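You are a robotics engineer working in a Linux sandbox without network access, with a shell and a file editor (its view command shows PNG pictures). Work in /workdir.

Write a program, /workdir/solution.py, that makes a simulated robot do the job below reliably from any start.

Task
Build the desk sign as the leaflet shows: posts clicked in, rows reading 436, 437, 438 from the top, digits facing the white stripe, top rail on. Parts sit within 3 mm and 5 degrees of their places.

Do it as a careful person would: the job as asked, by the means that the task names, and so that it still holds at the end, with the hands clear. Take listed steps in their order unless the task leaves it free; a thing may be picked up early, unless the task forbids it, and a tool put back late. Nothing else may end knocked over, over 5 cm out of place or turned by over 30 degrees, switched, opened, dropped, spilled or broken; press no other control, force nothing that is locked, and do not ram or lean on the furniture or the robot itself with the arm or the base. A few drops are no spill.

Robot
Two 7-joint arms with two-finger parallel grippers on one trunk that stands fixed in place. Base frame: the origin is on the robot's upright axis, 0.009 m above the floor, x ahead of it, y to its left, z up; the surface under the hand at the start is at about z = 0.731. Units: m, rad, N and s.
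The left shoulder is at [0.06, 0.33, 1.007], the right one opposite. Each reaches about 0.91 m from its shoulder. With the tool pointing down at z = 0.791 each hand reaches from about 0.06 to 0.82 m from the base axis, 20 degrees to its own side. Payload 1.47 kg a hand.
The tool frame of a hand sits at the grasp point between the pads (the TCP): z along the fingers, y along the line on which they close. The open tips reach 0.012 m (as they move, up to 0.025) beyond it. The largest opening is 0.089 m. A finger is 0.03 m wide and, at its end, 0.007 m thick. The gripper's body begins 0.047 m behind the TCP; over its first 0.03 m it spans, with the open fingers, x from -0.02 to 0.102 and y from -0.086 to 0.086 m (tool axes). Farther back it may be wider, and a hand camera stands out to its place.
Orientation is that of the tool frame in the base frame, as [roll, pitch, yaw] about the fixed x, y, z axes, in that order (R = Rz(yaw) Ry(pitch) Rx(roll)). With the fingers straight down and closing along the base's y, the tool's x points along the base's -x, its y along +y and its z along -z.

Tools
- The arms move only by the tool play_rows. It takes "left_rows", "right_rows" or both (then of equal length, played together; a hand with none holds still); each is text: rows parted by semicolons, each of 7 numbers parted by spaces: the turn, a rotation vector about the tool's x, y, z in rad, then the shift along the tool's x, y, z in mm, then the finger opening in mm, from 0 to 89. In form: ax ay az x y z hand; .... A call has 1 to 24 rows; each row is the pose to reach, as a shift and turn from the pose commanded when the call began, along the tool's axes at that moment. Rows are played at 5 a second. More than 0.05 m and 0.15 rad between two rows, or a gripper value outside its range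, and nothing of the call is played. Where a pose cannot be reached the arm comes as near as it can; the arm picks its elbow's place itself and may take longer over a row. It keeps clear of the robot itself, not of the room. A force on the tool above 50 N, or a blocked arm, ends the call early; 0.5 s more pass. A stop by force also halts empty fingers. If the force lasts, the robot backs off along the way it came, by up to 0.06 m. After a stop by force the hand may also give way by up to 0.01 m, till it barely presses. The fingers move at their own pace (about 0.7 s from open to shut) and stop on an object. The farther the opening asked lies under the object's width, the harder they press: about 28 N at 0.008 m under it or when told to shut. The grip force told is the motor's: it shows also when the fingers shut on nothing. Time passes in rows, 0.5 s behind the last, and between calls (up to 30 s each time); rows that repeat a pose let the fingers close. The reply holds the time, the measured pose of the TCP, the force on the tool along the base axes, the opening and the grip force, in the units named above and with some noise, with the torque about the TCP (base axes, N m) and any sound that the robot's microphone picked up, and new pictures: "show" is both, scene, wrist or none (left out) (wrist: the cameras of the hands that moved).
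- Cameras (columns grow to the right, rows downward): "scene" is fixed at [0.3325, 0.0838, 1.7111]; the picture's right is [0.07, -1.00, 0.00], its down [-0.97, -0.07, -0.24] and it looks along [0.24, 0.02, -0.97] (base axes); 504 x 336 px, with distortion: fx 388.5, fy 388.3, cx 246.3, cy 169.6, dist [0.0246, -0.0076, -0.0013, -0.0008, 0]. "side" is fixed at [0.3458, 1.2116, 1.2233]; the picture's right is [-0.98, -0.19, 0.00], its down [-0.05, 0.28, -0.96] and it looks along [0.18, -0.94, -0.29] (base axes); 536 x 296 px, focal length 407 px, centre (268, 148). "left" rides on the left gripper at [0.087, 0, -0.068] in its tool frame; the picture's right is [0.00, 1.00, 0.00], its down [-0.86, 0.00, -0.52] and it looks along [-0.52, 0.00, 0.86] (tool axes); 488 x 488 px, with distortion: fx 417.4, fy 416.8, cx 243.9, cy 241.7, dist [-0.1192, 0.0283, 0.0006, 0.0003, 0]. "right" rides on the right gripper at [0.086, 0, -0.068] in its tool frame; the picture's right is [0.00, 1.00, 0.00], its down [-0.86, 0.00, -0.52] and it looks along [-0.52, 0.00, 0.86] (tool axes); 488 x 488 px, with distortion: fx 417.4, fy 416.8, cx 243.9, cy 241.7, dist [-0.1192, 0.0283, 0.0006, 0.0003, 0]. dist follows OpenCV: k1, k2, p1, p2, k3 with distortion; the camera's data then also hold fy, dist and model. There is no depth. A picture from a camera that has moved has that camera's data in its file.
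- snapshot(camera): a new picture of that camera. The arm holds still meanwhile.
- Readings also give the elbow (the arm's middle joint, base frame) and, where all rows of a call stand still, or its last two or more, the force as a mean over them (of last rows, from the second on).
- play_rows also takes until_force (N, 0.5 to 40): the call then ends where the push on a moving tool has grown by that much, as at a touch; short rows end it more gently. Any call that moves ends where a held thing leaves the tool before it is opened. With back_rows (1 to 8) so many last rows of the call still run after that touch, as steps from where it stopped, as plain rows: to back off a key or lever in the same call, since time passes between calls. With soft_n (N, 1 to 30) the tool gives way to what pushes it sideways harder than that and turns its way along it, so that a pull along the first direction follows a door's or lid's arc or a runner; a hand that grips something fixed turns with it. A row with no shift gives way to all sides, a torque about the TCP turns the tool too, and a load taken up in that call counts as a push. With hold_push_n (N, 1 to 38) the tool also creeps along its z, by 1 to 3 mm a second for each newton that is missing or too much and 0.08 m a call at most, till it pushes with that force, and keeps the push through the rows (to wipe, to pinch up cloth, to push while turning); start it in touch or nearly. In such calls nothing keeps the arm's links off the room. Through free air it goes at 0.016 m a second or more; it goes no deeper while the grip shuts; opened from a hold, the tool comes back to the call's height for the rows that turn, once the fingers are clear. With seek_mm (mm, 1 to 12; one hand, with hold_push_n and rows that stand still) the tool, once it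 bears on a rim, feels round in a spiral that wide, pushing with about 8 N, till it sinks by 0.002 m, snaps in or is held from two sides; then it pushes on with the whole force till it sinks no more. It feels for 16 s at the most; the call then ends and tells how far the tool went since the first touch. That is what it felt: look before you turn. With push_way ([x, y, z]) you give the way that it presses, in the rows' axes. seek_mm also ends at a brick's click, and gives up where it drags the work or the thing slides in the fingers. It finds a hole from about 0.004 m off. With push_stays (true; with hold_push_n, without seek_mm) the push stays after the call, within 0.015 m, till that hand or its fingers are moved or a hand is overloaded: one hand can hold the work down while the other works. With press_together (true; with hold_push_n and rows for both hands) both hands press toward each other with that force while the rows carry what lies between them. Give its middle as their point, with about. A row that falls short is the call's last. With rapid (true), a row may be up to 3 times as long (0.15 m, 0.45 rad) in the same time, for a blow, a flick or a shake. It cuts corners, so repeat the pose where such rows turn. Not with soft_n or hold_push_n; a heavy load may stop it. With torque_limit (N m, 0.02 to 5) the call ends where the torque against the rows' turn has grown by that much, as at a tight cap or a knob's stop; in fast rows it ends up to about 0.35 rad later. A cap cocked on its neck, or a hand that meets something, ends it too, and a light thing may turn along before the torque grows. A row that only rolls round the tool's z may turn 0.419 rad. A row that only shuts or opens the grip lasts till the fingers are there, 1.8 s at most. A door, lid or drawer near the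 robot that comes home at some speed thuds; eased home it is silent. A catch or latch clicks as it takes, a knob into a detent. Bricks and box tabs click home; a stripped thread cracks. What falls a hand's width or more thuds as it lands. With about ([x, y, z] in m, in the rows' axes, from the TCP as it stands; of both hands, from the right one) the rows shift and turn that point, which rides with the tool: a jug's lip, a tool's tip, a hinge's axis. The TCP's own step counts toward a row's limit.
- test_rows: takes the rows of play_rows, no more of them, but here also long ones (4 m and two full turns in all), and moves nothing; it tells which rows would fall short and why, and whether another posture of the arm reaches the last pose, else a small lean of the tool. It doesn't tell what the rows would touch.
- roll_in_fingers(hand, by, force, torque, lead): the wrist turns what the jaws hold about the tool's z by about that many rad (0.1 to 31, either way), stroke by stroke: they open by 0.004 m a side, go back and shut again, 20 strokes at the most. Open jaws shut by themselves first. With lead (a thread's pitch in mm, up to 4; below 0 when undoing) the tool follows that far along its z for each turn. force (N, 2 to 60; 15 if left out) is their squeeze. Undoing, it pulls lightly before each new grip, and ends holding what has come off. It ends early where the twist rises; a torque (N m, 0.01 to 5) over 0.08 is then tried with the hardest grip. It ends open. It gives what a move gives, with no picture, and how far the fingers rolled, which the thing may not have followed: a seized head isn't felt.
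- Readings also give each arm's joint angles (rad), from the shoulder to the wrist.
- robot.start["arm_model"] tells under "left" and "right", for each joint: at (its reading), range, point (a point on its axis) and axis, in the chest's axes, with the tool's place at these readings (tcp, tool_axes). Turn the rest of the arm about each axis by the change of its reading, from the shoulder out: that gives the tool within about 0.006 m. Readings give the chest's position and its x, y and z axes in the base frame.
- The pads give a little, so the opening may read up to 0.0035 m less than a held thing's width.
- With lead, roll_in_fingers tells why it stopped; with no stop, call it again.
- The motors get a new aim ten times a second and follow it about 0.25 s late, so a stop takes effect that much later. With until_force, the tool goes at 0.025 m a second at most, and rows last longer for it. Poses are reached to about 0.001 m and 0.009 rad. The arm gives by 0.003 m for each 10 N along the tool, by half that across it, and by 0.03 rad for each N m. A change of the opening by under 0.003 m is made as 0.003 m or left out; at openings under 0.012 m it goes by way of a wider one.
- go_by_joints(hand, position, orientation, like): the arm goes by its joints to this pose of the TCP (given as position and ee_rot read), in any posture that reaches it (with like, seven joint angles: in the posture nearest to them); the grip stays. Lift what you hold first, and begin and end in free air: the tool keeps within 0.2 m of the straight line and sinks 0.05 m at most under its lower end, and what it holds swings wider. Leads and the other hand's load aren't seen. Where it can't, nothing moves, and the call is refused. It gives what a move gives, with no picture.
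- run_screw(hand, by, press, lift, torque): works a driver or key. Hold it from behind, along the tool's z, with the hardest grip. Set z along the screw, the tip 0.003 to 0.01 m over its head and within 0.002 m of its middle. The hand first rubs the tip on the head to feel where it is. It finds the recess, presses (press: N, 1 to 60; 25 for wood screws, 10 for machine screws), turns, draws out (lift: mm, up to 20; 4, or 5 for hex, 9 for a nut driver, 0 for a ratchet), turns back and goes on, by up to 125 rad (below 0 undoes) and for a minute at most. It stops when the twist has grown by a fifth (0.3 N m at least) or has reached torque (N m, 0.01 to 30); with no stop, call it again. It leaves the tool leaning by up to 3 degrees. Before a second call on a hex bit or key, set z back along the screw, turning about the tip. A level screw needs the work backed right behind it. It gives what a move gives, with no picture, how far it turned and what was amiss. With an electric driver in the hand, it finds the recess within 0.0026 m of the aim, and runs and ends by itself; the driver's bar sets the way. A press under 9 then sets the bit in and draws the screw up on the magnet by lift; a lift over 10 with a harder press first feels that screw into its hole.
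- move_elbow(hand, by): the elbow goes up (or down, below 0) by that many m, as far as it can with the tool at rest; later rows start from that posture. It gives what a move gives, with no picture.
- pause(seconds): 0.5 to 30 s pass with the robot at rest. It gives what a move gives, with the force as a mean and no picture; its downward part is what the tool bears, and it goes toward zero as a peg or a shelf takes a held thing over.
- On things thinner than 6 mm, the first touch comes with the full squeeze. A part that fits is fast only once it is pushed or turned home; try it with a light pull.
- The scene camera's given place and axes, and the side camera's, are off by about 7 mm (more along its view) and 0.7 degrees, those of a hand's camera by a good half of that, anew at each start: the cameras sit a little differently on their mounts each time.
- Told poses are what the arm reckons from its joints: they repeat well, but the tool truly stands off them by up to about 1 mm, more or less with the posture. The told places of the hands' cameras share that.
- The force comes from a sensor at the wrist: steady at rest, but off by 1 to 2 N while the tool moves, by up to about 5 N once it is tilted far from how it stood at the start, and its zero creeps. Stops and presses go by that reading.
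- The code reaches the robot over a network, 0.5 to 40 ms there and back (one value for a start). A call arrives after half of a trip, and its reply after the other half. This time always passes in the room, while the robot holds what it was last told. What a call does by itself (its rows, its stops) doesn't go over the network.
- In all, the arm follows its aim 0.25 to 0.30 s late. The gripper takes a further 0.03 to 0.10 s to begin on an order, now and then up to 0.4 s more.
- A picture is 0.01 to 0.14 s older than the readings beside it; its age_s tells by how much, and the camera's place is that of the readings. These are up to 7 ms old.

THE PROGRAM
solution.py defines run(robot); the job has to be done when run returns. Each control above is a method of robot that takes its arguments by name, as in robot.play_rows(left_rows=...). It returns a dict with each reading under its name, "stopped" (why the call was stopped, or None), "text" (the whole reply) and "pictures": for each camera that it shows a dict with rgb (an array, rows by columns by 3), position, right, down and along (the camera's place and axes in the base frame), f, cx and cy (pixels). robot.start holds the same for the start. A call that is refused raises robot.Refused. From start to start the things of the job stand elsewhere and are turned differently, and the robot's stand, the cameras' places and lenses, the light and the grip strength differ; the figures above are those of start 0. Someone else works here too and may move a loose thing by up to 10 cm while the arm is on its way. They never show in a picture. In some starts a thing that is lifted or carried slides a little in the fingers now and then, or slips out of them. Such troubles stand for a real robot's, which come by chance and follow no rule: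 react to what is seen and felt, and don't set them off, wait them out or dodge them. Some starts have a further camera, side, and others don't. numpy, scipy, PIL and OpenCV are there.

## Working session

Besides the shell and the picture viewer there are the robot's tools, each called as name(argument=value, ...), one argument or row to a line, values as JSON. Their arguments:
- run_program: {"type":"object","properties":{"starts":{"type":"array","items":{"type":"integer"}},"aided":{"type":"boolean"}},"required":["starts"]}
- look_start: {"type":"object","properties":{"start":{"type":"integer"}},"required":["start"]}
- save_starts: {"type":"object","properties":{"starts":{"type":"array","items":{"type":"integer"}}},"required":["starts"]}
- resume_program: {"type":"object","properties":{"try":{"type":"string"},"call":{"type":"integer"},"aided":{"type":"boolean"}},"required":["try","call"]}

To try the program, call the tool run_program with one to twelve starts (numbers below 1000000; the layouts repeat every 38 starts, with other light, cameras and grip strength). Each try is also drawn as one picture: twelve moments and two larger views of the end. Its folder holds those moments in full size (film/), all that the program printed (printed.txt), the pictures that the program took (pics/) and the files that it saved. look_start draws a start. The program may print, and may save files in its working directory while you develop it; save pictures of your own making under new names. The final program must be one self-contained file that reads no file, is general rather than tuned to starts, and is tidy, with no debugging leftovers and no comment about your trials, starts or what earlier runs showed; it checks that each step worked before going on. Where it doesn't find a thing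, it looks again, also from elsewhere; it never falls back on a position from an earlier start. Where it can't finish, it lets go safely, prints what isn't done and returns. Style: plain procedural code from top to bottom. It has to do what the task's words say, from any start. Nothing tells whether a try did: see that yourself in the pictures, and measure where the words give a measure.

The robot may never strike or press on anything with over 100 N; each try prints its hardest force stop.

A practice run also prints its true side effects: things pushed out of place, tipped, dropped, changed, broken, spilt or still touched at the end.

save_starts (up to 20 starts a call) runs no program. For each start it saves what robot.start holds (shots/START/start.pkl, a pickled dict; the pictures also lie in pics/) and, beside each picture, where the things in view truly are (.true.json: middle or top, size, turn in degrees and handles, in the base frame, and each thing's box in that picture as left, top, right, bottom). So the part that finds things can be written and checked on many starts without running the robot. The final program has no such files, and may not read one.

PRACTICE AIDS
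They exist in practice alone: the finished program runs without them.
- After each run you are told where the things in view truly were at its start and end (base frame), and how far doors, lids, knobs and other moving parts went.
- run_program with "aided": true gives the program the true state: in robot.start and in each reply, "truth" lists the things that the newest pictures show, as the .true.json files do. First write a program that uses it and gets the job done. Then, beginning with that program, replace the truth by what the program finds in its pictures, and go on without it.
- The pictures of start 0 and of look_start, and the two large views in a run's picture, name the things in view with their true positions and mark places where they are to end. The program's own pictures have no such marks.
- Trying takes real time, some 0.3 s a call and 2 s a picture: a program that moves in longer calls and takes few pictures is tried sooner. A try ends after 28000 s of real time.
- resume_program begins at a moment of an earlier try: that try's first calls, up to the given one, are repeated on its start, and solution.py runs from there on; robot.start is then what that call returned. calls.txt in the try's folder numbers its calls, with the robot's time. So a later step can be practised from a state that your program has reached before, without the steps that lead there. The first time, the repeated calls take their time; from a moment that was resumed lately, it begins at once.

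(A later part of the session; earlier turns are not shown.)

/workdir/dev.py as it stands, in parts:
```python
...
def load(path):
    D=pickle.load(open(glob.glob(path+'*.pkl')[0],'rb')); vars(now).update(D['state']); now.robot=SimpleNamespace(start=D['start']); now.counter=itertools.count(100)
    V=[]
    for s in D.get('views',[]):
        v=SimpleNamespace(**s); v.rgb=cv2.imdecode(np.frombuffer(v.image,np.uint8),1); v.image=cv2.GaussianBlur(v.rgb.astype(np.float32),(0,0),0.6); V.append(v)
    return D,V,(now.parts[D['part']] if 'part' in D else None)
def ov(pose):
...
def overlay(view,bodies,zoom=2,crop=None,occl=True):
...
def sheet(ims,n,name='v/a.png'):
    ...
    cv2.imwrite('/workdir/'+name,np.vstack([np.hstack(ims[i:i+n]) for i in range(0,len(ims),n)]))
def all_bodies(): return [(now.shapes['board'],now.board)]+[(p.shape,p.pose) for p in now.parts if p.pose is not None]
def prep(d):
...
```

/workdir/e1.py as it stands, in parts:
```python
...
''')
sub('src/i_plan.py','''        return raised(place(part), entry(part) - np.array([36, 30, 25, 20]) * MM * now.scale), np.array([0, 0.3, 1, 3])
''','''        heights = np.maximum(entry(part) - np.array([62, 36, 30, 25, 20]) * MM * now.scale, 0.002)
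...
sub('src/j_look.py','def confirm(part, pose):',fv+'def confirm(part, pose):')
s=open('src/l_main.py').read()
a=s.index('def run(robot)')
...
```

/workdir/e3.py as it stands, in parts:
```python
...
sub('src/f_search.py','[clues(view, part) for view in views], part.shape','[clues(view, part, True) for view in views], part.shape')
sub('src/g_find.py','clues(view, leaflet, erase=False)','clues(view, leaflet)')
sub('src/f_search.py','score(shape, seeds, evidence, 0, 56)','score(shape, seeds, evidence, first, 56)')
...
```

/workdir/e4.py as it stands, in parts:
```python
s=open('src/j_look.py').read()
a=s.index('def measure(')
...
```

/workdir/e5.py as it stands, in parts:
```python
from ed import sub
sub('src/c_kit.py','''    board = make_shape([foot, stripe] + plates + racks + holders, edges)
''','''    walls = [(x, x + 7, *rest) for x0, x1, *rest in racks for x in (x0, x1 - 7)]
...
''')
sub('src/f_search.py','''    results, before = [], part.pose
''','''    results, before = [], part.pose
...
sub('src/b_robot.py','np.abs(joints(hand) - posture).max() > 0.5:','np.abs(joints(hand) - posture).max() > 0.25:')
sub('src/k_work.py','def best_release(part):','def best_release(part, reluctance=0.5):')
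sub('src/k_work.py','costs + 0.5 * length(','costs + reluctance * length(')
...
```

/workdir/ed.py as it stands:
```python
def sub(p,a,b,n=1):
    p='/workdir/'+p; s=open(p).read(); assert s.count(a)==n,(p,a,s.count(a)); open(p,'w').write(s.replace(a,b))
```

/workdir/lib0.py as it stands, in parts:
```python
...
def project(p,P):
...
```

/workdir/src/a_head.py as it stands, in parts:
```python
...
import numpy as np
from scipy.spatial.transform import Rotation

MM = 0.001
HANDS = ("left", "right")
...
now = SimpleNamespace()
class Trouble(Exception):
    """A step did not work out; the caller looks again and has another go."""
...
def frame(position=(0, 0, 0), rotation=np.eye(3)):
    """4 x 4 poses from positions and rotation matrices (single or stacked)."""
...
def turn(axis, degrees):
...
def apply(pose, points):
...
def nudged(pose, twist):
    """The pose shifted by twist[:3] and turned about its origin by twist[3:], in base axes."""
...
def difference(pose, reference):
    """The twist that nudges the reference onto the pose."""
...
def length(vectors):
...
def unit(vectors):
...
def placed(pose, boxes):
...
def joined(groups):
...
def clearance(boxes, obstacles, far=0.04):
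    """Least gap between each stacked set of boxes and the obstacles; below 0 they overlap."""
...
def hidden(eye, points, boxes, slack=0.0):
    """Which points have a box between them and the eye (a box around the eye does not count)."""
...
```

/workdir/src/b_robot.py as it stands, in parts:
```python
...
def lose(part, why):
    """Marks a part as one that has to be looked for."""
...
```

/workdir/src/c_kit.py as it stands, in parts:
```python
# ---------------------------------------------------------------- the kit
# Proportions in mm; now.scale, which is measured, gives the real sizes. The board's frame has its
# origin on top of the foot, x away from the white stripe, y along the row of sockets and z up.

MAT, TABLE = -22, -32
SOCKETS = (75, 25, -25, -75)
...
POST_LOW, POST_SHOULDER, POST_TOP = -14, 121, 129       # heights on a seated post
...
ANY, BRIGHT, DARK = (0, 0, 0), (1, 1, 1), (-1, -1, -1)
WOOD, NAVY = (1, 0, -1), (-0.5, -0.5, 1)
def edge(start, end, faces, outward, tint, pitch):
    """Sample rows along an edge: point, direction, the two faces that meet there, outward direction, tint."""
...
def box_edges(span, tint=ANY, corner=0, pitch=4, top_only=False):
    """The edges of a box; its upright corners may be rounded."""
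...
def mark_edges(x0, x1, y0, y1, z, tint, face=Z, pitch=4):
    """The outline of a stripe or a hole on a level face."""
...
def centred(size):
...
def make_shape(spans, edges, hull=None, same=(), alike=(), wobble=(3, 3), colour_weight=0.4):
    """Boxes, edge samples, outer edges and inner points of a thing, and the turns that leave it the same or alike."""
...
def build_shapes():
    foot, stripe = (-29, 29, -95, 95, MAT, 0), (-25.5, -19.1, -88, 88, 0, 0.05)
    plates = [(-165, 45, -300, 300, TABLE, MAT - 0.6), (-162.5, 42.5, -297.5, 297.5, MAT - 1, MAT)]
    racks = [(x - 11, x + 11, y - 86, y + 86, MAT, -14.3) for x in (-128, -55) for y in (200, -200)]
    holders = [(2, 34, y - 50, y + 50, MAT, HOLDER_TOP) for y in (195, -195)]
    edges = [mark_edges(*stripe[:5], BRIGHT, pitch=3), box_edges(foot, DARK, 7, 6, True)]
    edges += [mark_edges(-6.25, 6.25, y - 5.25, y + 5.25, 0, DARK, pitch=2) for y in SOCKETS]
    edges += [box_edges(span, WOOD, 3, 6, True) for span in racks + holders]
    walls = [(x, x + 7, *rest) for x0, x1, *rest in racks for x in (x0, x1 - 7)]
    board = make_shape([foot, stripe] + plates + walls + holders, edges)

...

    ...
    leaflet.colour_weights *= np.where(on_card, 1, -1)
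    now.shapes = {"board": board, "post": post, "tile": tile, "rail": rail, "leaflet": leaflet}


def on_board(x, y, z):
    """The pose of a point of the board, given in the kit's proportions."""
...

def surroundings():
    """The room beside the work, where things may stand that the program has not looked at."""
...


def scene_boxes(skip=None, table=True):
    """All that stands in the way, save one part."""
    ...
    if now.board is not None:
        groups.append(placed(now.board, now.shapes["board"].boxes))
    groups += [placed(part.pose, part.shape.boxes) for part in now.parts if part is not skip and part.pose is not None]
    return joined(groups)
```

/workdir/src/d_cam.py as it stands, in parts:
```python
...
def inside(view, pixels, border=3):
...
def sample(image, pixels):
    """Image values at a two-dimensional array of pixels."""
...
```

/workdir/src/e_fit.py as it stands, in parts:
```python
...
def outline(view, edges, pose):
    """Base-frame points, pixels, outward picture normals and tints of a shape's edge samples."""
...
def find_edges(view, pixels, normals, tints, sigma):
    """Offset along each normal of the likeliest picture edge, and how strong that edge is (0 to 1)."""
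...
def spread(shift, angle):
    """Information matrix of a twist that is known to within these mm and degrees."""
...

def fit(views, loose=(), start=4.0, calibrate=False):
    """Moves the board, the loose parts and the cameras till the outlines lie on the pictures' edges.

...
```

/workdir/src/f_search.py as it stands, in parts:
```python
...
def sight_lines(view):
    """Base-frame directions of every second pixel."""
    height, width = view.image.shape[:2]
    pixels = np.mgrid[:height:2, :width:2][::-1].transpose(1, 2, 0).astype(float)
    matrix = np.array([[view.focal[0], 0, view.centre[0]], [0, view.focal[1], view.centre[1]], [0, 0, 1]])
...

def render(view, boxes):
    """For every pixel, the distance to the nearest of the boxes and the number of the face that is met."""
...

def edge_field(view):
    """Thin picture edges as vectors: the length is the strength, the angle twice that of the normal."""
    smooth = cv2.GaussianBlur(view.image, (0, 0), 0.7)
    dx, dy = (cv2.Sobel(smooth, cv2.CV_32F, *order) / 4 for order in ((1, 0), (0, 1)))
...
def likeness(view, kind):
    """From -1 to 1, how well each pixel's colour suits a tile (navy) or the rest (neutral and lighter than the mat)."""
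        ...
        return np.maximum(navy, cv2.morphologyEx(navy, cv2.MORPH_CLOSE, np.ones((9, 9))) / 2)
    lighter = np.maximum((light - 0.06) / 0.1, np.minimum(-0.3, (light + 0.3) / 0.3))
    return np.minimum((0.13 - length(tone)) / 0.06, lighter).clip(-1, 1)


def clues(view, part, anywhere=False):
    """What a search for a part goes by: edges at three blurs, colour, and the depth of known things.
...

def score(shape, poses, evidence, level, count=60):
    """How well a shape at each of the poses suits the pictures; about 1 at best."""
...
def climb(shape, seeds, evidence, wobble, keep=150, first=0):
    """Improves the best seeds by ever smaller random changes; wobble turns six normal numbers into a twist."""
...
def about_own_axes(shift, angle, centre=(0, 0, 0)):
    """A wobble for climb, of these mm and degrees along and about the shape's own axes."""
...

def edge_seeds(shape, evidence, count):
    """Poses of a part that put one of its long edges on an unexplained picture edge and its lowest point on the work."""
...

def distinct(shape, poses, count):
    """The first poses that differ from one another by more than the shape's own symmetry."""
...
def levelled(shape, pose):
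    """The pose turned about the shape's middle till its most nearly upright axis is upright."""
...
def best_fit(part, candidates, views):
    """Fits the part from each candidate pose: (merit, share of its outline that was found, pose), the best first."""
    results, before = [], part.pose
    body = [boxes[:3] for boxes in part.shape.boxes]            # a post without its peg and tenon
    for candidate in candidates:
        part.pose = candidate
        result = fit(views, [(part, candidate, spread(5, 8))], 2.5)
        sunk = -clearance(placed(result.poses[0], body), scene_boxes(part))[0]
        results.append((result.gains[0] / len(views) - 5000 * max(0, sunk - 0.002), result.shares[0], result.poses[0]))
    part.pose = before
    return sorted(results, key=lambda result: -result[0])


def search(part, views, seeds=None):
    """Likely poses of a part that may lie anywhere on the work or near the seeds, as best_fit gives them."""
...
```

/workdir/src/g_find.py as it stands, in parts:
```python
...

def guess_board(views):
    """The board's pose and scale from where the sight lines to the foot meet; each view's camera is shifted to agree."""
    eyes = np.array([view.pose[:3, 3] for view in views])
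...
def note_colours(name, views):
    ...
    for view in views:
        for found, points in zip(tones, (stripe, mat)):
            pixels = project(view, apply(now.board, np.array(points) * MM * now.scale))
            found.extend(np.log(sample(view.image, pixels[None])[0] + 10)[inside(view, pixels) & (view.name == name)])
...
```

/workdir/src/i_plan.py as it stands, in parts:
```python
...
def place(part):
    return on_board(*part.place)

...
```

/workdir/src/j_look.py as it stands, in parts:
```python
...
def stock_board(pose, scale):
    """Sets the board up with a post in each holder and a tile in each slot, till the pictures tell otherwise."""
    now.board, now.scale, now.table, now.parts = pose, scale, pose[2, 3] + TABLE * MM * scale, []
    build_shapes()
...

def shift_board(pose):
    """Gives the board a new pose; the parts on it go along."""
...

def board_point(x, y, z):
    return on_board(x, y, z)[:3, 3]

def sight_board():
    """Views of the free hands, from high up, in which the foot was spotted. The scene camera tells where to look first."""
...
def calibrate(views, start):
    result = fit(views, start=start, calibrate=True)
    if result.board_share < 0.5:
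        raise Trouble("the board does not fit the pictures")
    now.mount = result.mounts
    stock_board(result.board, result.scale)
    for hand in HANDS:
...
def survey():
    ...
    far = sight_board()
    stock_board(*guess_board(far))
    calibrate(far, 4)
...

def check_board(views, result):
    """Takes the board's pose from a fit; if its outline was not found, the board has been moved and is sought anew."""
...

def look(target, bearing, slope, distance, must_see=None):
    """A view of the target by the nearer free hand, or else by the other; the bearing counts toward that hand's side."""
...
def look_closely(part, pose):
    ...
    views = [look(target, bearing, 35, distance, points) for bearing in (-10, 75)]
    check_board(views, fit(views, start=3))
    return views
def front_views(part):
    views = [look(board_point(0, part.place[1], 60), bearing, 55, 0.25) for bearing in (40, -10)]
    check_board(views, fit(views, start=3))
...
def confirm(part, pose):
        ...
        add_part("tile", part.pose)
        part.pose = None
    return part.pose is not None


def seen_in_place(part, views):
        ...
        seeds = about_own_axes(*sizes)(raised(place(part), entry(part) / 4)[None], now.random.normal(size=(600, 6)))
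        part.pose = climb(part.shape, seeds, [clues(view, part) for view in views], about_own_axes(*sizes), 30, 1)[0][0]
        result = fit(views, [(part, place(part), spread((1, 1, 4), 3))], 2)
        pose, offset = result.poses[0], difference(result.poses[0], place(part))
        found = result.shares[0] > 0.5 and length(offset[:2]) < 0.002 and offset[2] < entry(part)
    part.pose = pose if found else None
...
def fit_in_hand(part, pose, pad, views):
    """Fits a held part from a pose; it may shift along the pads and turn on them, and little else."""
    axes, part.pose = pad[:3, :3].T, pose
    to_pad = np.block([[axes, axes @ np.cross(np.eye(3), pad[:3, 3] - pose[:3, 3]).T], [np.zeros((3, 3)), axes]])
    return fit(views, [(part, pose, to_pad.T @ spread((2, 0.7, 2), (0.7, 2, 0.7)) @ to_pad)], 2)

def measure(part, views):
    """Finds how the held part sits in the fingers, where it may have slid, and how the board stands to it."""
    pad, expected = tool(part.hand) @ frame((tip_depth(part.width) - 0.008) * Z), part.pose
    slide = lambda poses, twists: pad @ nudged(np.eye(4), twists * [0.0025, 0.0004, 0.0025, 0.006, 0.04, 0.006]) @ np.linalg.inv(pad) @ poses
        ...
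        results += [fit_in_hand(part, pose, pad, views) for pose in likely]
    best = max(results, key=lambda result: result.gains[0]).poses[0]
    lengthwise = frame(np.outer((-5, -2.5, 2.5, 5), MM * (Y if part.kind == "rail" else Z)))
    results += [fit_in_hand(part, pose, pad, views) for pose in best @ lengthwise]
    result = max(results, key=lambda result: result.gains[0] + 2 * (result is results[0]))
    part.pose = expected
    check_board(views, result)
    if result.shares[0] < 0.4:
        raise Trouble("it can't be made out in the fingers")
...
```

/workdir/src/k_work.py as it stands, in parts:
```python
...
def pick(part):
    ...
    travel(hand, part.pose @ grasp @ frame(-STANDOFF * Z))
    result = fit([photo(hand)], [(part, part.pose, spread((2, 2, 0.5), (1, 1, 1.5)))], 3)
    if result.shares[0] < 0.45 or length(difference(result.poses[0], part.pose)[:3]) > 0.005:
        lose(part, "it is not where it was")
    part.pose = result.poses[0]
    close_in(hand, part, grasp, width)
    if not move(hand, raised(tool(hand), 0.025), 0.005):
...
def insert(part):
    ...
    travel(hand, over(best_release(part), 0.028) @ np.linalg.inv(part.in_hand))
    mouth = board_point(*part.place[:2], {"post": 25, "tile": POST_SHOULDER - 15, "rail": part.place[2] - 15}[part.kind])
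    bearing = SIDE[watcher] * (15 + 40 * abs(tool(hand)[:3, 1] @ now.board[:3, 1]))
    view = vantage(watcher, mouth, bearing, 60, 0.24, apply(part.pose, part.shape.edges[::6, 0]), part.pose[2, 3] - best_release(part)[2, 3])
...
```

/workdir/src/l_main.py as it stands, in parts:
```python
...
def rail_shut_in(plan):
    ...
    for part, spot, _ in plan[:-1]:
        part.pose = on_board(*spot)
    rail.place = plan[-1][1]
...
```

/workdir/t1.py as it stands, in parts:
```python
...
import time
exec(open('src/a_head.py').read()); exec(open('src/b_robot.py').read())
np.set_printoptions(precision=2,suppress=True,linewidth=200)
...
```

View /workdir/v/a.png

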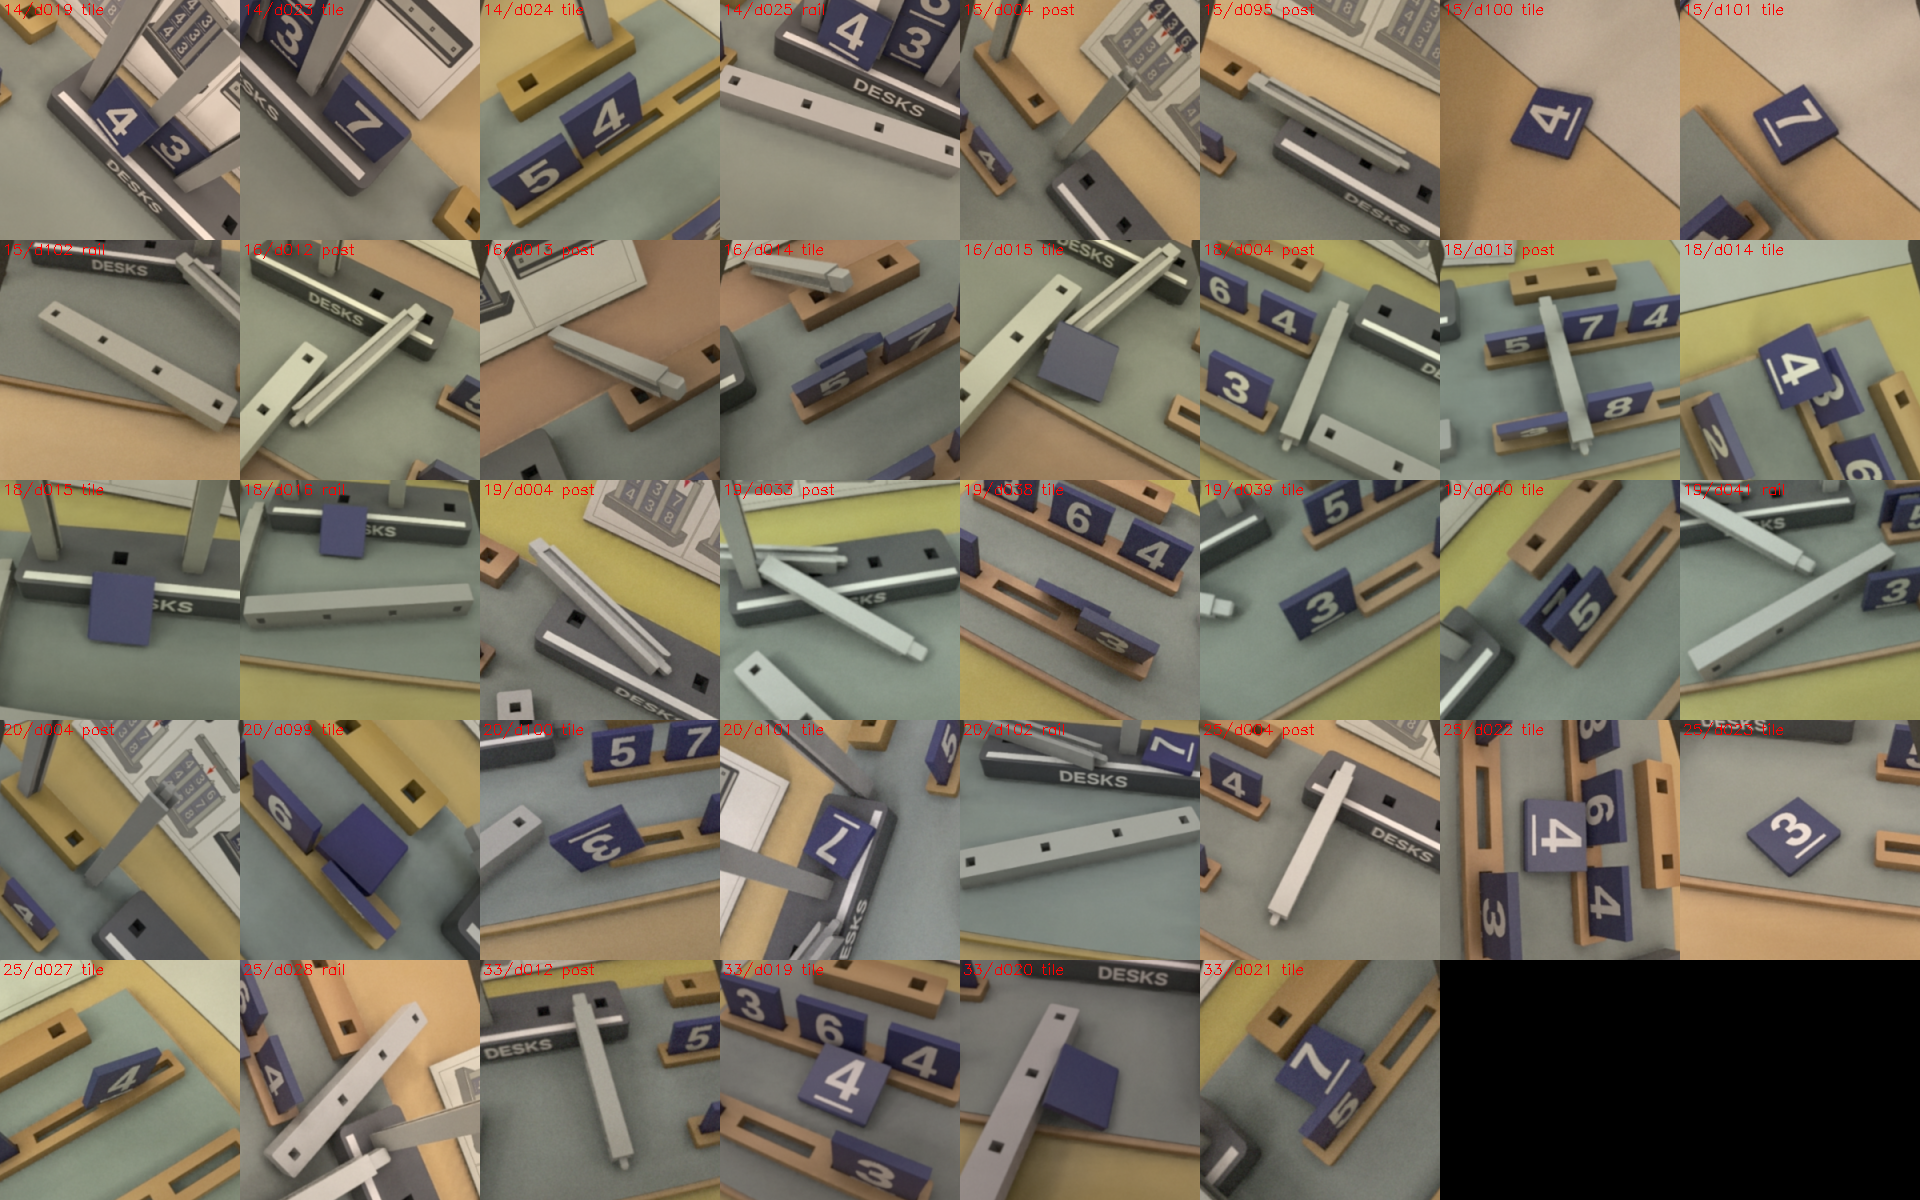

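```bash
cd /workdir && cp -r src src_v17 && grep -n "board" src/*.py | grep -v '"""' | cut -c1-60 | wc -l && cat > e6.py <<'E'
from ed import sub
K='src/c_kit.py'
sub(K,'''# Proportions in mm; now.scale, which is measured, gives the real sizes. The board's frame has its
# origin on top of the foot, x away from the white stripe, y along the row of sockets and z up.
''','''# Proportions in mm; now.scale, which is measured, gives the real sizes. The foot's frame has its origin
# on top of it, x away from the white stripe, y along the row of sockets and z up. The board with its
# racks has the same frame as long as the foot, which stands loose on it, has not shifted.
''')
sub(K,'''    foot, stripe = (-29, 29, -95, 95, MAT, 0), (-25.5, -19.1, -88, 88, 0, 0.05)
    plates''','''    block, stripe = (-29, 29, -95, 95, MAT, 0), (-25.5, -19.1, -88, 88, 0, 0.05)
    sockets = [mark_edges(-6.25, 6.25, y - 5.25, y + 5.25, 0, DARK, pitch=2) for y in SOCKETS]
    foot = make_shape([block, stripe], [mark_edges(*stripe[:5], BRIGHT, pitch=3), box_edges(block, DARK, 7, 6, True)] + sockets)

    plates''')
sub(K,'''    edges = [mark_edges(*stripe[:5], BRIGHT, pitch=3), box_edges(foot, DARK, 7, 6, True)]
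    edges += [mark_edges(-6.25, 6.25, y - 5.25, y + 5.25, 0, DARK, pitch=2) for y in SOCKETS]
    edges += [box_edges(span, WOOD, 3, 6, True) for span in racks + holders]
''','')
sub(K,'make_shape([foot, stripe] + plates + walls + holders, edges)','make_shape(plates + walls + holders, [box_edges(span, WOOD, 3, 6, True) for span in racks + holders])')
sub(K,'now.shapes = {"board": board,','now.shapes = {"foot": foot, "board": board,')
sub(K,'''def surroundings():''','''def on_foot(x, y, z):
    return now.foot @ frame(np.array([x, y, z]) * MM * now.scale)


def surroundings():''')
sub(K,'''        groups.append(placed(now.board, now.shapes["board"].boxes))
''','''        groups += [placed(now.foot, now.shapes["foot"].boxes), placed(now.board, now.shapes["board"].boxes)]
''')
F='src/e_fit.py'
s=open(F).read(); i=s.index('def fit(')
s=s[:i]+'''def fit(views, part=None, pose=None, information=spread(1, 1), start=4.0, calibrate=False):
    """Moves the foot, the board, one loose part and the cameras till the outlines lie on the pictures' edges.

    The part starts from the pose, which is trusted as far as the information says. With calibrate, the foot and
    the board move as one, and their height, the kit's scale and the cameras' mounts are found too. Nothing is
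    stored: for each of the three the result tells its pose and how many of its edge samples were seen and found.
    """
    foot, board, loose, growth, first_mount, first_view = 0, 0 if calibrate else 1, 2, 3, 4, 6       # rows of the state
    origins = np.array([now.foot, now.board, now.foot if part is None else pose])
    bodies = [(now.shapes["foot"], now.foot, foot), (now.shapes["board"], now.board, board)]
    bodies += [(other.shape, other.pose, foot) for other in now.parts if other.seated and other is not part]
    bodies += [] if part is None else [(part.shape, pose, loose)]
    level = spread(20, (0.05, 0.05, 5)) if calibrate else spread((1.5, 1.5, 0.05), (0.02, 0.02, 0.6))
    mount = spread(3.5, 0.4) if calibrate else spread(0.01, 0.001)
    priors = [level, level, information, np.eye(6) / (0.05 if calibrate else 1e-5) ** 2, mount, mount] + [spread(0.5, 0.1)] * len(views)
    mean, state = np.zeros((2, len(priors), 6))
    mean[first_mount:first_view] = [-difference(now.mount[hand], np.eye(4)) * calibrate for hand in HANDS]
    state[first_view:] = [difference(view.pose, view.told @ now.mount[view.name]) for view in views]
    scene, visible = scene_boxes(part, table=False), {}
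    schedule = [*np.geomspace(start, 0.8, 3 + int(3 * np.log(start / 0.8))), 0.8, 0.8]
    for round_, blur in enumerate(schedule):
        mounts = {hand: nudged(now.mount[hand], state[first_mount + k]) for k, hand in enumerate(HANDS)}
        poses = nudged(origins, state[:growth])
        solids = scene if part is None else joined([scene, placed(poses[loose], part.shape.boxes)])
        normal = block_diag(*priors)
        right = normal @ (mean - state).ravel()
        found, seen = np.zeros((2, len(origins)))
        for v, view in enumerate(views):
            view.pose = nudged(view.told @ mounts[view.name], state[first_view + v])
            eye, axes = view.pose[:3, 3], view.pose[:3, :3]
            for b, (shape, own, row) in enumerate(bodies):
                moved = poses[row] @ np.linalg.inv(origins[row]) @ own @ np.diag([*np.full(3, 1 + state[growth, 0]), 1])
                points, pixels, normals, tints, usable = outline(view, shape.edges, moved)
                if round_ in (0, len(schedule) - 3):
                    unmoved = points if row == loose else apply(own, shape.edges[:, 0])
                    visible[v, b] = ~(hidden(eye, unmoved, solids, -0.0003) | hidden(eye, unmoved, view.arms, 0.001))
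                keep = usable & visible[v, b]
                if not keep.any():
                    continue
                points, pixels, normals = points[keep], pixels[keep], normals[keep]
                nearness = np.maximum(1, 0.2 / length(points - eye))
                sigma, levers = blur * nearness, points - poses[row, :3, 3]
                offsets, strength = find_edges(view, pixels, normals, tints[keep], sigma)
                gradient = np.stack([((project(view, points + 1e-4 * axis) - pixels) * normals).sum(1) / 1e-4 for axis in np.eye(3)], 1)
                slopes = np.zeros((len(points), *state.shape))
                slopes[:, row] = np.c_[gradient, np.cross(levers, gradient)]
                slopes[:, growth, 0] = (gradient * levers).sum(1)
                slopes[:, first_view + v] = -np.c_[gradient, np.cross(points - eye, gradient)]
                slopes[:, first_mount + HANDS.index(view.name)] = (slopes[:, first_view + v].reshape(-1, 2, 3) @ axes).reshape(-1, 6)
                slopes = slopes.reshape(len(points), -1)
                weights = strength / (1 + (offsets / sigma) ** 2) ** 2 / sigma ** 2
                normal += slopes.T @ (slopes * weights[:, None])
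                right += slopes.T @ (weights * offsets)
                found[row] += (strength * (np.abs(offsets) < 1.3 * nearness)).sum()
                seen[row] += len(points)
        state += np.linalg.solve(normal, right).reshape(state.shape)
    fitted = [SimpleNamespace(pose=pose, seen=count, share=hits / max(count, 20), merit=(hits - 0.35 * count) / len(views))
              for pose, hits, count in zip(nudged(origins, state[:growth]), found, seen)]
    return SimpleNamespace(foot=fitted[foot], board=fitted[board], part=fitted[loose], scale=now.scale * (1 + state[growth, 0]), mounts=mounts)


'''
open(F,'w').write(s)
sub('src/a_head.py','from scipy.spatial','from scipy.linalg import block_diag\nfrom scipy.spatial')
sub('src/g_find.py','''        for found, points in zip(tones, (stripe, mat)):
            pixels = project(view, apply(now.board,''','''        for found, points in zip(tones, (stripe, mat)):
            pixels = project(view, apply(now.foot,''')
sub('src/g_find.py','''def guess_board(views):
    """The board's pose and scale from where the sight lines to the foot meet;''','''def guess_foot(views):
    """The foot's pose and scale from where the sight lines to it meet;''')
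sub('src/i_plan.py','return on_board(*part.place)','return on_foot(*part.place)')
L='src/j_look.py'
s=open(L).read().replace('guess_board','guess_foot').replace('sight_board','sight_foot'); open(L,'w').write(s)
sub(L,'now.board, now.scale, now.table, now.parts = pose, scale,','now.foot, now.board, now.scale, now.table, now.parts = pose, pose, scale,')
s=open(L).read(); a=s.index('def shift_board'); b=s.index('def board_point')
s=s[:a]+'''def shift_work(foot, board):
    """Gives the foot and the board new poses; the parts on each go along."""
    with_foot, with_board = foot @ np.linalg.inv(now.foot), board @ np.linalg.inv(now.board)
    now.foot, now.board = foot, board
    for part in now.parts:
        if part.pose is not None and part is not now.held and part.kind != "leaflet":
            part.pose = (with_foot if part.seated else with_board) @ part.pose


'''+s[b:]
a=s.index('def check_board'); b=s.index('def look(')
s=s[:a]+'''def adopt(result):
    """Takes the poses of the foot and the board from a fit, as far as it found their outlines."""
    shift_work(*(fitted.pose if fitted.share > 0.5 and fitted.seen > 60 else pose
                 for fitted, pose in ((result.foot, now.foot), (result.board, now.board))))


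def track(views):
    """Follows small shifts of the foot and the board. A foot that is not found has been moved, alone or with the board."""
    result = max((fit(views, start=start) for start in (6, 2)), key=lambda result: result.foot.merit + result.board.merit)
    adopt(result)
    if result.foot.share > 0.5 or result.foot.seen < 150:
        return
    views = sight_foot()
    foot = guess_foot(views)[0]
    foot[2, 3] = now.foot[2, 3]
    results = []
    for board in (foot @ np.linalg.inv(now.foot) @ now.board, now.board):
        shift_work(foot, board)
        results.append(fit(views))
    adopt(max(results, key=lambda result: result.board.share))
    raise Trouble("the foot has been moved")


'''+s[b:]
s=s.replace('check_board(views, fit(views, start=3))','track(views)')
open(L,'w').write(s)
sub(L,'result.board_share < 0.5','result.board.share < 0.5')
sub(L,'stock_board(result.board, result.scale)','stock_board(result.board.pose, result.scale)')
sub(L,'look(board_point(0, part.place[1], 60),','look(on_foot(0, part.place[1], 60)[:3, 3],')
sub(L,'''        part.pose = climb(part.shape, seeds, [clues(view, part) for view in views], about_own_axes(*sizes), 30, 1)[0][0]
        result = fit(views, [(part, place(part), spread((1, 1, 4), 3))], 2)
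        pose, offset = result.poses[0], difference(result.poses[0], place(part))
        found = result.shares[0] > 0.5 and''','''        pose = climb(part.shape, seeds, [clues(view, part) for view in views], about_own_axes(*sizes), 30, 1)[0][0]
        fitted = fit(views, part, pose, spread((1, 1, 4), 3), 2).part
        pose, offset = fitted.pose, difference(fitted.pose, place(part))
        found = fitted.share > 0.5 and''')
sub(L,'''    part.pose = None
    if part.kind == "tile":
        poses = raised''','''    part.pose = None
    track(views)
    if part.kind == "tile":
        poses = raised''')
sub(L,'axes, part.pose = pad[:3, :3].T, pose','axes = pad[:3, :3].T')
sub(L,'fit(views, [(part, pose, to_pad.T @ spread((2, 0.7, 2), (0.7, 2, 0.7)) @ to_pad)], 2)','fit(views, part, pose, to_pad.T @ spread((2, 0.7, 2), (0.7, 2, 0.7)) @ to_pad, 2)')
sub(L,'''how the board stands to it."""
''','''how the foot stands to it."""
    track(views)
''')
sub(L,'result.gains[0]).poses[0]','result.part.merit).part.pose')
sub(L,'''result.gains[0] + 2 * (result is results[0]))
    part.pose = expected
    check_board(views, result)
    if result.shares[0] < 0.4:''','''result.part.merit + (result is results[0]))
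    adopt(result)
    if result.part.share < 0.4:''')
sub(L,'    part.pose = result.poses[0]\n','    part.pose = result.part.pose\n')
W='src/k_work.py'
sub(W,'''    result = fit([photo(hand)], [(part, part.pose, spread((2, 2, 0.5), (1, 1, 1.5)))], 3)
    if result.shares[0] < 0.45 or length(difference(result.poses[0], part.pose)[:3]) > 0.005:
        lose(part, "it is not where it was")
    part.pose = result.poses[0]
''','''    fitted = fit([photo(hand)], part, part.pose, spread((2, 2, 0.5), (1, 1, 1.5)), 3).part
    if fitted.share < 0.45 or length(difference(fitted.pose, part.pose)[:3]) > 0.005:
        lose(part, "it is not where it was")
    part.pose = fitted.pose
''')
sub(W,'mouth = board_point(*part.place[:2], {"post": 25, "tile": POST_SHOULDER - 15, "rail": part.place[2] - 15}[part.kind])','mouth = on_foot(*part.place[:2], {"post": 25, "tile": POST_SHOULDER - 15, "rail": part.place[2] - 15}[part.kind])[:3, 3]')
sub(W,'@ now.board[:3, 1]))','@ now.foot[:3, 1]))')
sub('src/l_main.py','part.pose = on_board(*spot)','part.pose = on_foot(*spot)')
S='src/f_search.py'
sub(S,'''    results, before = [], part.pose
''','''    results = []
''')
sub(S,'''        part.pose = candidate
        result = fit(views, [(part, candidate, spread(5, 8))], 2.5)
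        sunk = -clearance(placed(result.poses[0], body), scene_boxes(part))[0]
        results.append((result.gains[0] / len(views) - 5000 * max(0, sunk - 0.002), result.shares[0], result.poses[0]))
    part.pose = before
''','''        fitted = fit(views, part, candidate, spread(5, 8), 2.5).part
        sunk = -clearance(placed(fitted.pose, body), scene_boxes(part))[0]
        results.append((fitted.merit - 5000 * max(0, sunk - 0.002), fitted.share, fitted.pose))
''')
sub('dev.py','''now.counter=itertools.count(100)
''','''now.counter=itertools.count(100)
    if 'foot' not in D['state']: now.foot=now.board
    build_shapes()
    for p in now.parts: p.shape=now.shapes[p.kind]
''')
sub('dev.py',"return [(now.shapes['board'],now.board)]","return [(now.shapes['board'],now.board),(now.shapes['foot'],now.foot)]")
E
python e6.py && ./build.sh && cat > bench_search.py <<'E'
exec(open('dev.py').read())
import os
exec(os.environ.get('PATCH',''))
def word(part): return part.kind if part.kind!='tile' else dict(zip("2345678","two three four five six seven eight".split()))[part.digit]+' tile'
def true_centre(D,part):
    known=[apply(p.pose,p.shape.middle) for p in now.parts if p.pose is not None and p is not part]
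    T=[t for t in D['truth'].values() if word(part) in t['name'] and min(length(np.array(known)-t['centre']))>0.008]
    return T[0] if T else None
POSES=pickle.load(open('poses.pkl','rb')) if os.path.exists('poses.pkl') else {}
def case(f):
    run=os.path.dirname(f); D,V,_=load(run+'/d001'); now.album=[]
    if 'remember' in globals() and 'd002' not in f:
        rail=[p for p in pickle.load(open(sorted(glob.glob(run+'/d0*[mdr]e*.pkl')+glob.glob(run+'/d0*drop.pkl'))[3 if '020' not in run else 3],'rb'))['state']['parts'] if p.kind=='rail']
        now.parts+=rail; remember(V)
    A=now.album; D,V,part=load(f[:-4]); now.album=A
    for g,(k,pose) in POSES.items():
        if os.path.dirname(g)==run and g<f: now.parts[k].pose=pose
    return D,V,part,(D['T'][0] if 'T' in D else true_centre(D,part))
EXTRA=dict(far='016_start0/d030 016_start8/d039 017_start0/d004 017_start0/d034 017_start11/d034 017_start3/d004 017_start3/d005 017_start5/d009 017_start5/d010 017_start5/d011',
 near='016_start0/d031 016_start8/d040 017_start0/d005 017_start0/d006 017_start0/d035 017_start11/d035 017_start11/d003 017_start11/d053')
if __name__=='__main__':
  kinds=sys.argv[1].split(','); mode=sys.argv[2]; ok=n=0; ims=[]; t0=time.time(); line_=[]
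  files=sorted(glob.glob('runs/020*/d*_drop.pkl'))+['runs/%s_search.pkl'%x for x in EXTRA[mode].split()] if mode!='first' else sorted(glob.glob('runs/0[12][067]*/d002_search.pkl'))[-26:]
  for f in files:
        if len(sys.argv)>3 and not any(x in f for x in sys.argv[3].split(',')): continue
        if pickle.load(open(f,'rb'))['state']['parts'][pickle.load(open(f,'rb'))['part']].kind not in kinds: continue
        D,V,part,T=case(f)
        if 'drop' in f: V=V[:2] if mode=='far' else V[2:]
        adopt(fit(V,start=3))
        r=search(part,V) if mode!='near' else search(part,V,np.array(T['centre'])+np.random.default_rng(n).normal(size=3)*0.005)
        e=[length(apply(p,part.shape.middle)-T['centre'])*1000 for m,s,p in r]
        tilt=np.degrees(np.arccos(abs(r[0][2][2,2]))); tt=min(T['tilt'],180-T['tilt'])
        good=e[0]<(2.5 if mode=='near' else 8) and (mode!='near' or abs(tilt-tt)<5)
        n+=1; ok+=good
        if good: line_.append('%s %.0f/%.2f'%(part.kind[0],r[0][0],r[0][1]))
        if good and mode=='near' and 'drop' in f and os.environ.get('SAVE'):
            P=pickle.load(open('poses.pkl','rb')) if os.path.exists('poses.pkl') else {}; P[f]=POSES[f]=(D['part'],r[0][2]); pickle.dump(P,open('poses.pkl','wb'))
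        if not good:
            print(f[5:-4],part.kind,'err %.1f merit %.0f share %.2f tilt %.0f/%d'%(e[0],r[0][0],r[0][1],tilt,tt),'best err %.1f'%min(e),flush=True)
        if not good or len(sys.argv)>3:
            for v in V[:2]:
                w=110 if mode=='near' and part.kind=='tile' or mode!='near' else 150
                c=project(v,np.array(T['centre'])).clip(w,488-w).astype(int); ims.append(cv2.resize(overlay(v,all_bodies()+[(part.shape,r[0][2])],2,(c[0]-w,c[1]-w,c[0]+w,c[1]+w)),(400,400),interpolation=cv2.INTER_AREA))
  print(' '.join(line_)); print(mode,ok,n,'%.0fs'%((time.time()-t0)/n))
  if ims: sheet(ims[:16],4,'v/%s_%s.png'%(mode,kinds[0]))
E
```

```text
71
1778 solution.py
```

```bash
cd /workdir && cat > e7.py <<'E'
from ed import sub
S='src/f_search.py'
s=open(S).read()
a=s.index('def clues('); b=s.index('def score(')
s=s[:a]+'''def remember(views):
    """Keeps pictures of the work as it was found, to tell later what is new in a view."""
    now.album = [(view, render(view, joined([scene_boxes(), view.arms]))[0]) for view in views]


def novelty(view, field, part):
    """For each pixel, from near 0 where its edge belongs to a known thing or was there before, to 1 where it is new."""
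    depth, face = render(view, joined([scene_boxes(part), view.arms]))
    square = np.ones((5, 5))
    old = 0.75 * (cv2.dilate(face, square) != cv2.erode(face, square))
    points = view.pose[:3, 3] + cv2.resize(sight_lines(view), depth.shape[::-1]) * cv2.blur(depth, (3, 3))[..., None]
    for earlier, earlier_depth in now.album:
        pixels = project(earlier, points)
        shown = inside(earlier, pixels) & (np.abs(sample(earlier_depth, pixels) - length(points - earlier.pose[:3, 3])) < 0.005)
        before = cv2.GaussianBlur(edge_field(sample(earlier.image, pixels)), (0, 0), 1.5)
        old = np.maximum(old, 8 * (before * unit(field)).sum(2) * cv2.erode(shown.astype(np.uint8), square))
    return 1 - old.clip(0, 0.85)


def clues(view, part, anywhere=False):
    """What a search for a part goes by: edges at three blurs, colour, and the depth of known things.

    For a part that may lie anywhere, only new edges count in full. The colour of a grey part counts only then.
    """
    depth = render(view, joined([scene_boxes(part, table=False), view.arms]))[0]
    field, colour = edge_field(view.image), likeness(view, part.kind) * (anywhere or part.kind in ("tile", "leaflet"))
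    if anywhere:
        field *= novelty(view, field, part)[..., None]
    layers = [np.dstack([cv2.GaussianBlur(field, (0, 0), blur) * 2.5 * blur, cv2.GaussianBlur(colour, (0, 0), blur / 2), depth])
              .astype(np.float32) for blur in (5, 2.5, 1.2)]
    return SimpleNamespace(view=view, layers=layers)


'''+s[b:]
a=s.index('def edge_seeds('); b=s.index('def distinct(')
s=s[:a]+'''def along_edges(points, along, roll):
    """Poses with their y axes along the given directions, rolled about them from where their x axes are level."""
    flat = unit(np.cross(along, Z + 1e-6))
    return frame(points, np.stack([flat, along, np.cross(flat, along)], -1)) @ turn(Y, roll)


def edge_pieces(part, evidence, near):
    """Short straight pieces in space, over the work or near a point, that lie on edges in all pictures; the best first."""
    random, pieces = np.random.default_rng(1), []
    reach = length(part.shape.hull[:, 0] - part.shape.middle).max()
    pairs = list(itertools.permutations(evidence, 2))
    for pair in pairs:
        eye, layer, count = pair[0].view.pose[:3, 3], cv2.resize(pair[0].layers[2], None, fx=0.5, fy=0.5), 200000 // len(pairs)
        interest = (length(layer[..., :2]).clip(0, 0.8) ** 3 * cv2.dilate(layer[..., 2] + 1.05, np.ones((5, 5))) ** 2).ravel().astype(float)
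        rays = sight_lines(pair[0].view).reshape(-1, 3)[random.choice(interest.size, count, p=interest / interest.sum())]
        points = eye + rays * ((now.table + 0.19 * random.random(count) ** 1.7 - eye[2]) / np.minimum(rays[:, 2], -0.1))[:, None]
        over_work = (np.abs(apply(np.linalg.inv(now.board), points)[:, :2] + [0.04, 0]) < [0.3, 0.48]).all(1)
        points, planes = points[over_work if near is None else length(points - near) < reach + 0.015], []
        for clue in pair:
            view = clue.view
            column, row = project(view, points).round().clip(0, np.subtract(view.image.shape[1::-1], 1)).astype(int).T
            angle = np.arctan2(*clue.layers[1][row, column, 1::-1].T) / 2
            planes.append(np.cross(points - view.pose[:3, 3], np.c_[-np.sin(angle), np.cos(angle)] @ view.pose[:3, :2].T))
        level = random.random((len(points), 1)) < 0.3
        pieces.append(along_edges(points, unit(np.cross(planes[0], np.where(level, Z, planes[1]))), 0))
    piece = make_shape([centred((1, 1, 1))], [edge(-300 * reach * Y, 300 * reach * Y, (-X, X), Z, ANY, 1)], colour_weight=0.1)
    pieces = np.concatenate(pieces)
    pieces = pieces[np.argsort(-score(piece, pieces, evidence, 1, 5))[:10000]]
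    return pieces[np.sort(np.unique(pieces[:, :3, 3] // 0.005, axis=0, return_index=True)[1])]


def edge_seeds(part, evidence, near, count=50000):
    """Poses of a part that put one of its edges on one of the likeliest pieces."""
    random, pieces, hull = np.random.default_rng(1), edge_pieces(part, evidence, near)[:1500], part.shape.hull
    roll = 90 * random.integers(4, size=count) + random.normal(size=count) * random.choice([1, 30], count)
    edges = frame(hull[:, 0], np.stack([hull[:, 2], hull[:, 1], np.cross(hull[:, 2], hull[:, 1])], -1))
    edges = np.linalg.inv(np.concatenate([edges, edges @ turn(X, 180)]))
    seeds = pieces[(len(pieces) * random.random(count) ** 2).astype(int)] @ turn(Y, roll) @ edges[random.integers(len(edges), size=count)]
    return seeds[(seeds[:, 2, :3] @ hull[::7, 0].T).min(1) + seeds[:, 2, 3] > now.table - 0.008]


'''+s[b:]
a=s.index('def search(')
s=s[:a]+'''def search(part, views, near=None, hunches=()):
    """Likely poses of a part that may lie anywhere on the work, or else near a point, as best_fit gives them."""
    evidence, shape = [clues(view, part, True) for view in views], part.shape
    wobble = about_own_axes(*shape.wobble, shape.middle)
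    poses = climb(shape, edge_seeds(part, evidence, near), evidence, wobble, 400, 1)[0]
    results = best_fit(part, [*hunches, *distinct(shape, poses, 8)], views)
    for _ in range(2):
        best = results[0][2]
        variants = [climb(shape, np.array([pose] * 6), evidence, wobble, first=2)[0][0] for pose in best @ shape.alike[1:]]
        results = sorted(results + best_fit(part, [levelled(shape, best), *variants], views), key=lambda result: -result[0])
    return results


'''
open(S,'w').write(s)
sub(S,'def edge_field(view):','def edge_field(image):')
sub(S,'smooth = cv2.GaussianBlur(view.image, (0, 0), 0.7)','smooth = cv2.GaussianBlur(image, (0, 0), 0.7)')
sub(S,'''    """Base-frame directions of every second pixel."""''','''    """Base-frame directions of the picture's blocks of two by two pixels."""''')
sub(S,'.transpose(1, 2, 0).astype(float)','.transpose(1, 2, 0) + 0.5')
sub(S,'''    lighter = np.maximum((light - 0.06) / 0.1, np.minimum(-0.3, (light + 0.3) / 0.3))
    return np.minimum((0.13 - length(tone)) / 0.06, lighter).clip(-1, 1)
''','''    lighter = np.maximum((light - 0.06) / 0.1, np.minimum(-0.3, (light + 0.3) / 0.3))
    return np.minimum((0.13 - length(tone)) / 0.06, lighter).clip(-1, 1) * {"leaflet": 1, "rail": 0.4, "post": 0.1}[kind]
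''')
E
python e7.py; export OMP_NUM_THREADS=1; (SAVE=1 python bench_search.py post,rail near > /tmp/a.txt 2>&1 &  SAVE=1 python bench_search.py tile near > /tmp/b.txt 2>&1; wait); cat /tmp/a.txt /tmp/b.txt
```

```text
r 84/0.87 p 89/0.85 p 64/0.90 r 111/0.96 p 64/0.95 p 112/0.90 p 74/0.81 p 71/0.78 r 69/0.86 p 111/0.95 p 81/0.75 r 92/0.86 p 70/0.80 r 90/0.91 p 101/0.94 r 113/0.97 p 96/0.81 p 86/0.78 p 83/0.77 r 95/0.93 r 91/0.91
near 21 21 5s
020_start14/d024_drop tile err 6.9 merit 14 share 0.56 tilt 18/0 best err 6.4
020_start16/d014_drop tile err 3.3 merit 1 share 0.55 tilt 39/90 best err 3.3
020_start19/d040_drop tile err 2.7 merit 25 share 0.78 tilt 10/0 best err 2.7
t 44/0.90 t 33/0.84 t 38/0.78 t 47/0.99 t 36/0.85 t 8/0.84 t 36/0.84 t 2/0.87 t 41/0.84 t 38/0.93 t 44/0.89 t 31/0.86 t 41/0.90 t 41/0.92 t 33/0.87 t 32/0.75 t 24/0.84 t 34/0.88 t 34/0.85 t 47/0.92 t 37/0.87 t 34/0.92
near 22 25 5s
```

```bash
cd /workdir && export OMP_NUM_THREADS=1; ( (python bench_search.py post,rail far; python bench_search.py rail first) > /tmp/a.txt 2>&1 &  python bench_search.py tile far > /tmp/b.txt 2>&1; wait); cat /tmp/a.txt /tmp/b.txt
```

```text
020_start15/d095_drop post err 158.7 merit 1 share 0.62 tilt 90/90 best err 16.1
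020_start20/d004_drop post err 190.2 merit 3 share 0.48 tilt 43/0 best err 185.5
Traceback (most recent call last):
  File "/workdir/bench_search.py", line 27, in <module>
    D,V,part,T=case(f)
               ~~~~^^^
  File "/workdir/bench_search.py", line 13, in case
    rail=[p for p in pickle.load(open(sorted(glob.glob(run+'/d0*[mdr]e*.pkl')+glob.glob(run+'/d0*drop.pkl'))[3 if '020' not in run else 3],'rb'))['state']['parts'] if p.kind=='rail']
                                      ~~~~~~~~~~~~~~~~~~~~~~~~~~~~~~~~~~~~~~~~~~~~~~~~~~~~~~~~~~~~~~~~~~~~~~^^^^^^^^^^^^^^^^^^^^^^^^^^^^^^
IndexError: list index out of range
016_start8/d002_search rail err 16.0 merit 37 share 0.69 tilt 54/0 best err 9.2
017_start11/d002_search rail err 371.0 merit -12 share 0.75 tilt 14/0 best err 353.4
020_start14/d002_search rail err 278.9 merit -15 share 0.78 tilt 48/20 best err 275.7
020_start25/d002_search rail err 469.6 merit 14 share 0.93 tilt 41/0 best err 5.3
r 87/0.99 r 75/0.86 r 90/0.99 r 90/0.98 r 91/0.99 r 89/0.99 r 115/0.98 r 89/0.87 r 91/0.89 r 26/0.53 r 50/0.99 r 90/0.99 r 90/0.99 r 94/0.92 r 87/0.83 r 89/0.89 r 101/0.94 r 96/0.88 r 90/0.99 r 93/0.91 r 91/0.90 r 97/0.91
first 22 26 7s
020_start15/d100_drop tile err 353.7 merit 14 share 0.78 tilt 35/90 best err 347.3
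020_start18/d014_drop tile err 25.2 merit 22 share 0.88 tilt 10/32 best err 23.1
020_start20/d101_drop tile err 228.4 merit 19 share 0.70 tilt 78/90 best err 16.1
020_start25/d027_drop tile err 189.3 merit 6 share 0.60 tilt 26/26 best err 187.3
016_start0/d030_search tile err 11.7 merit 23 share 0.69 tilt 6/10 best err 3.8
017_start0/d034_search tile err 184.1 merit 12 share 0.68 tilt 1/0 best err 11.7
017_start11/d034_search tile err 215.8 merit -3 share 0.63 tilt 89/0 best err 160.6
t 37/0.84 t 32/0.91 t 38/0.91 t 46/0.99 t -1/0.79 t 39/0.85 t 42/0.83 t 5/0.82 t 32/0.82 t 29/0.86 t 34/0.88 t 43/0.91 t 37/0.86 t 45/0.96 t 31/0.78 t 20/0.79 t 18/0.63 t 40/0.84
far 18 25 5s
```

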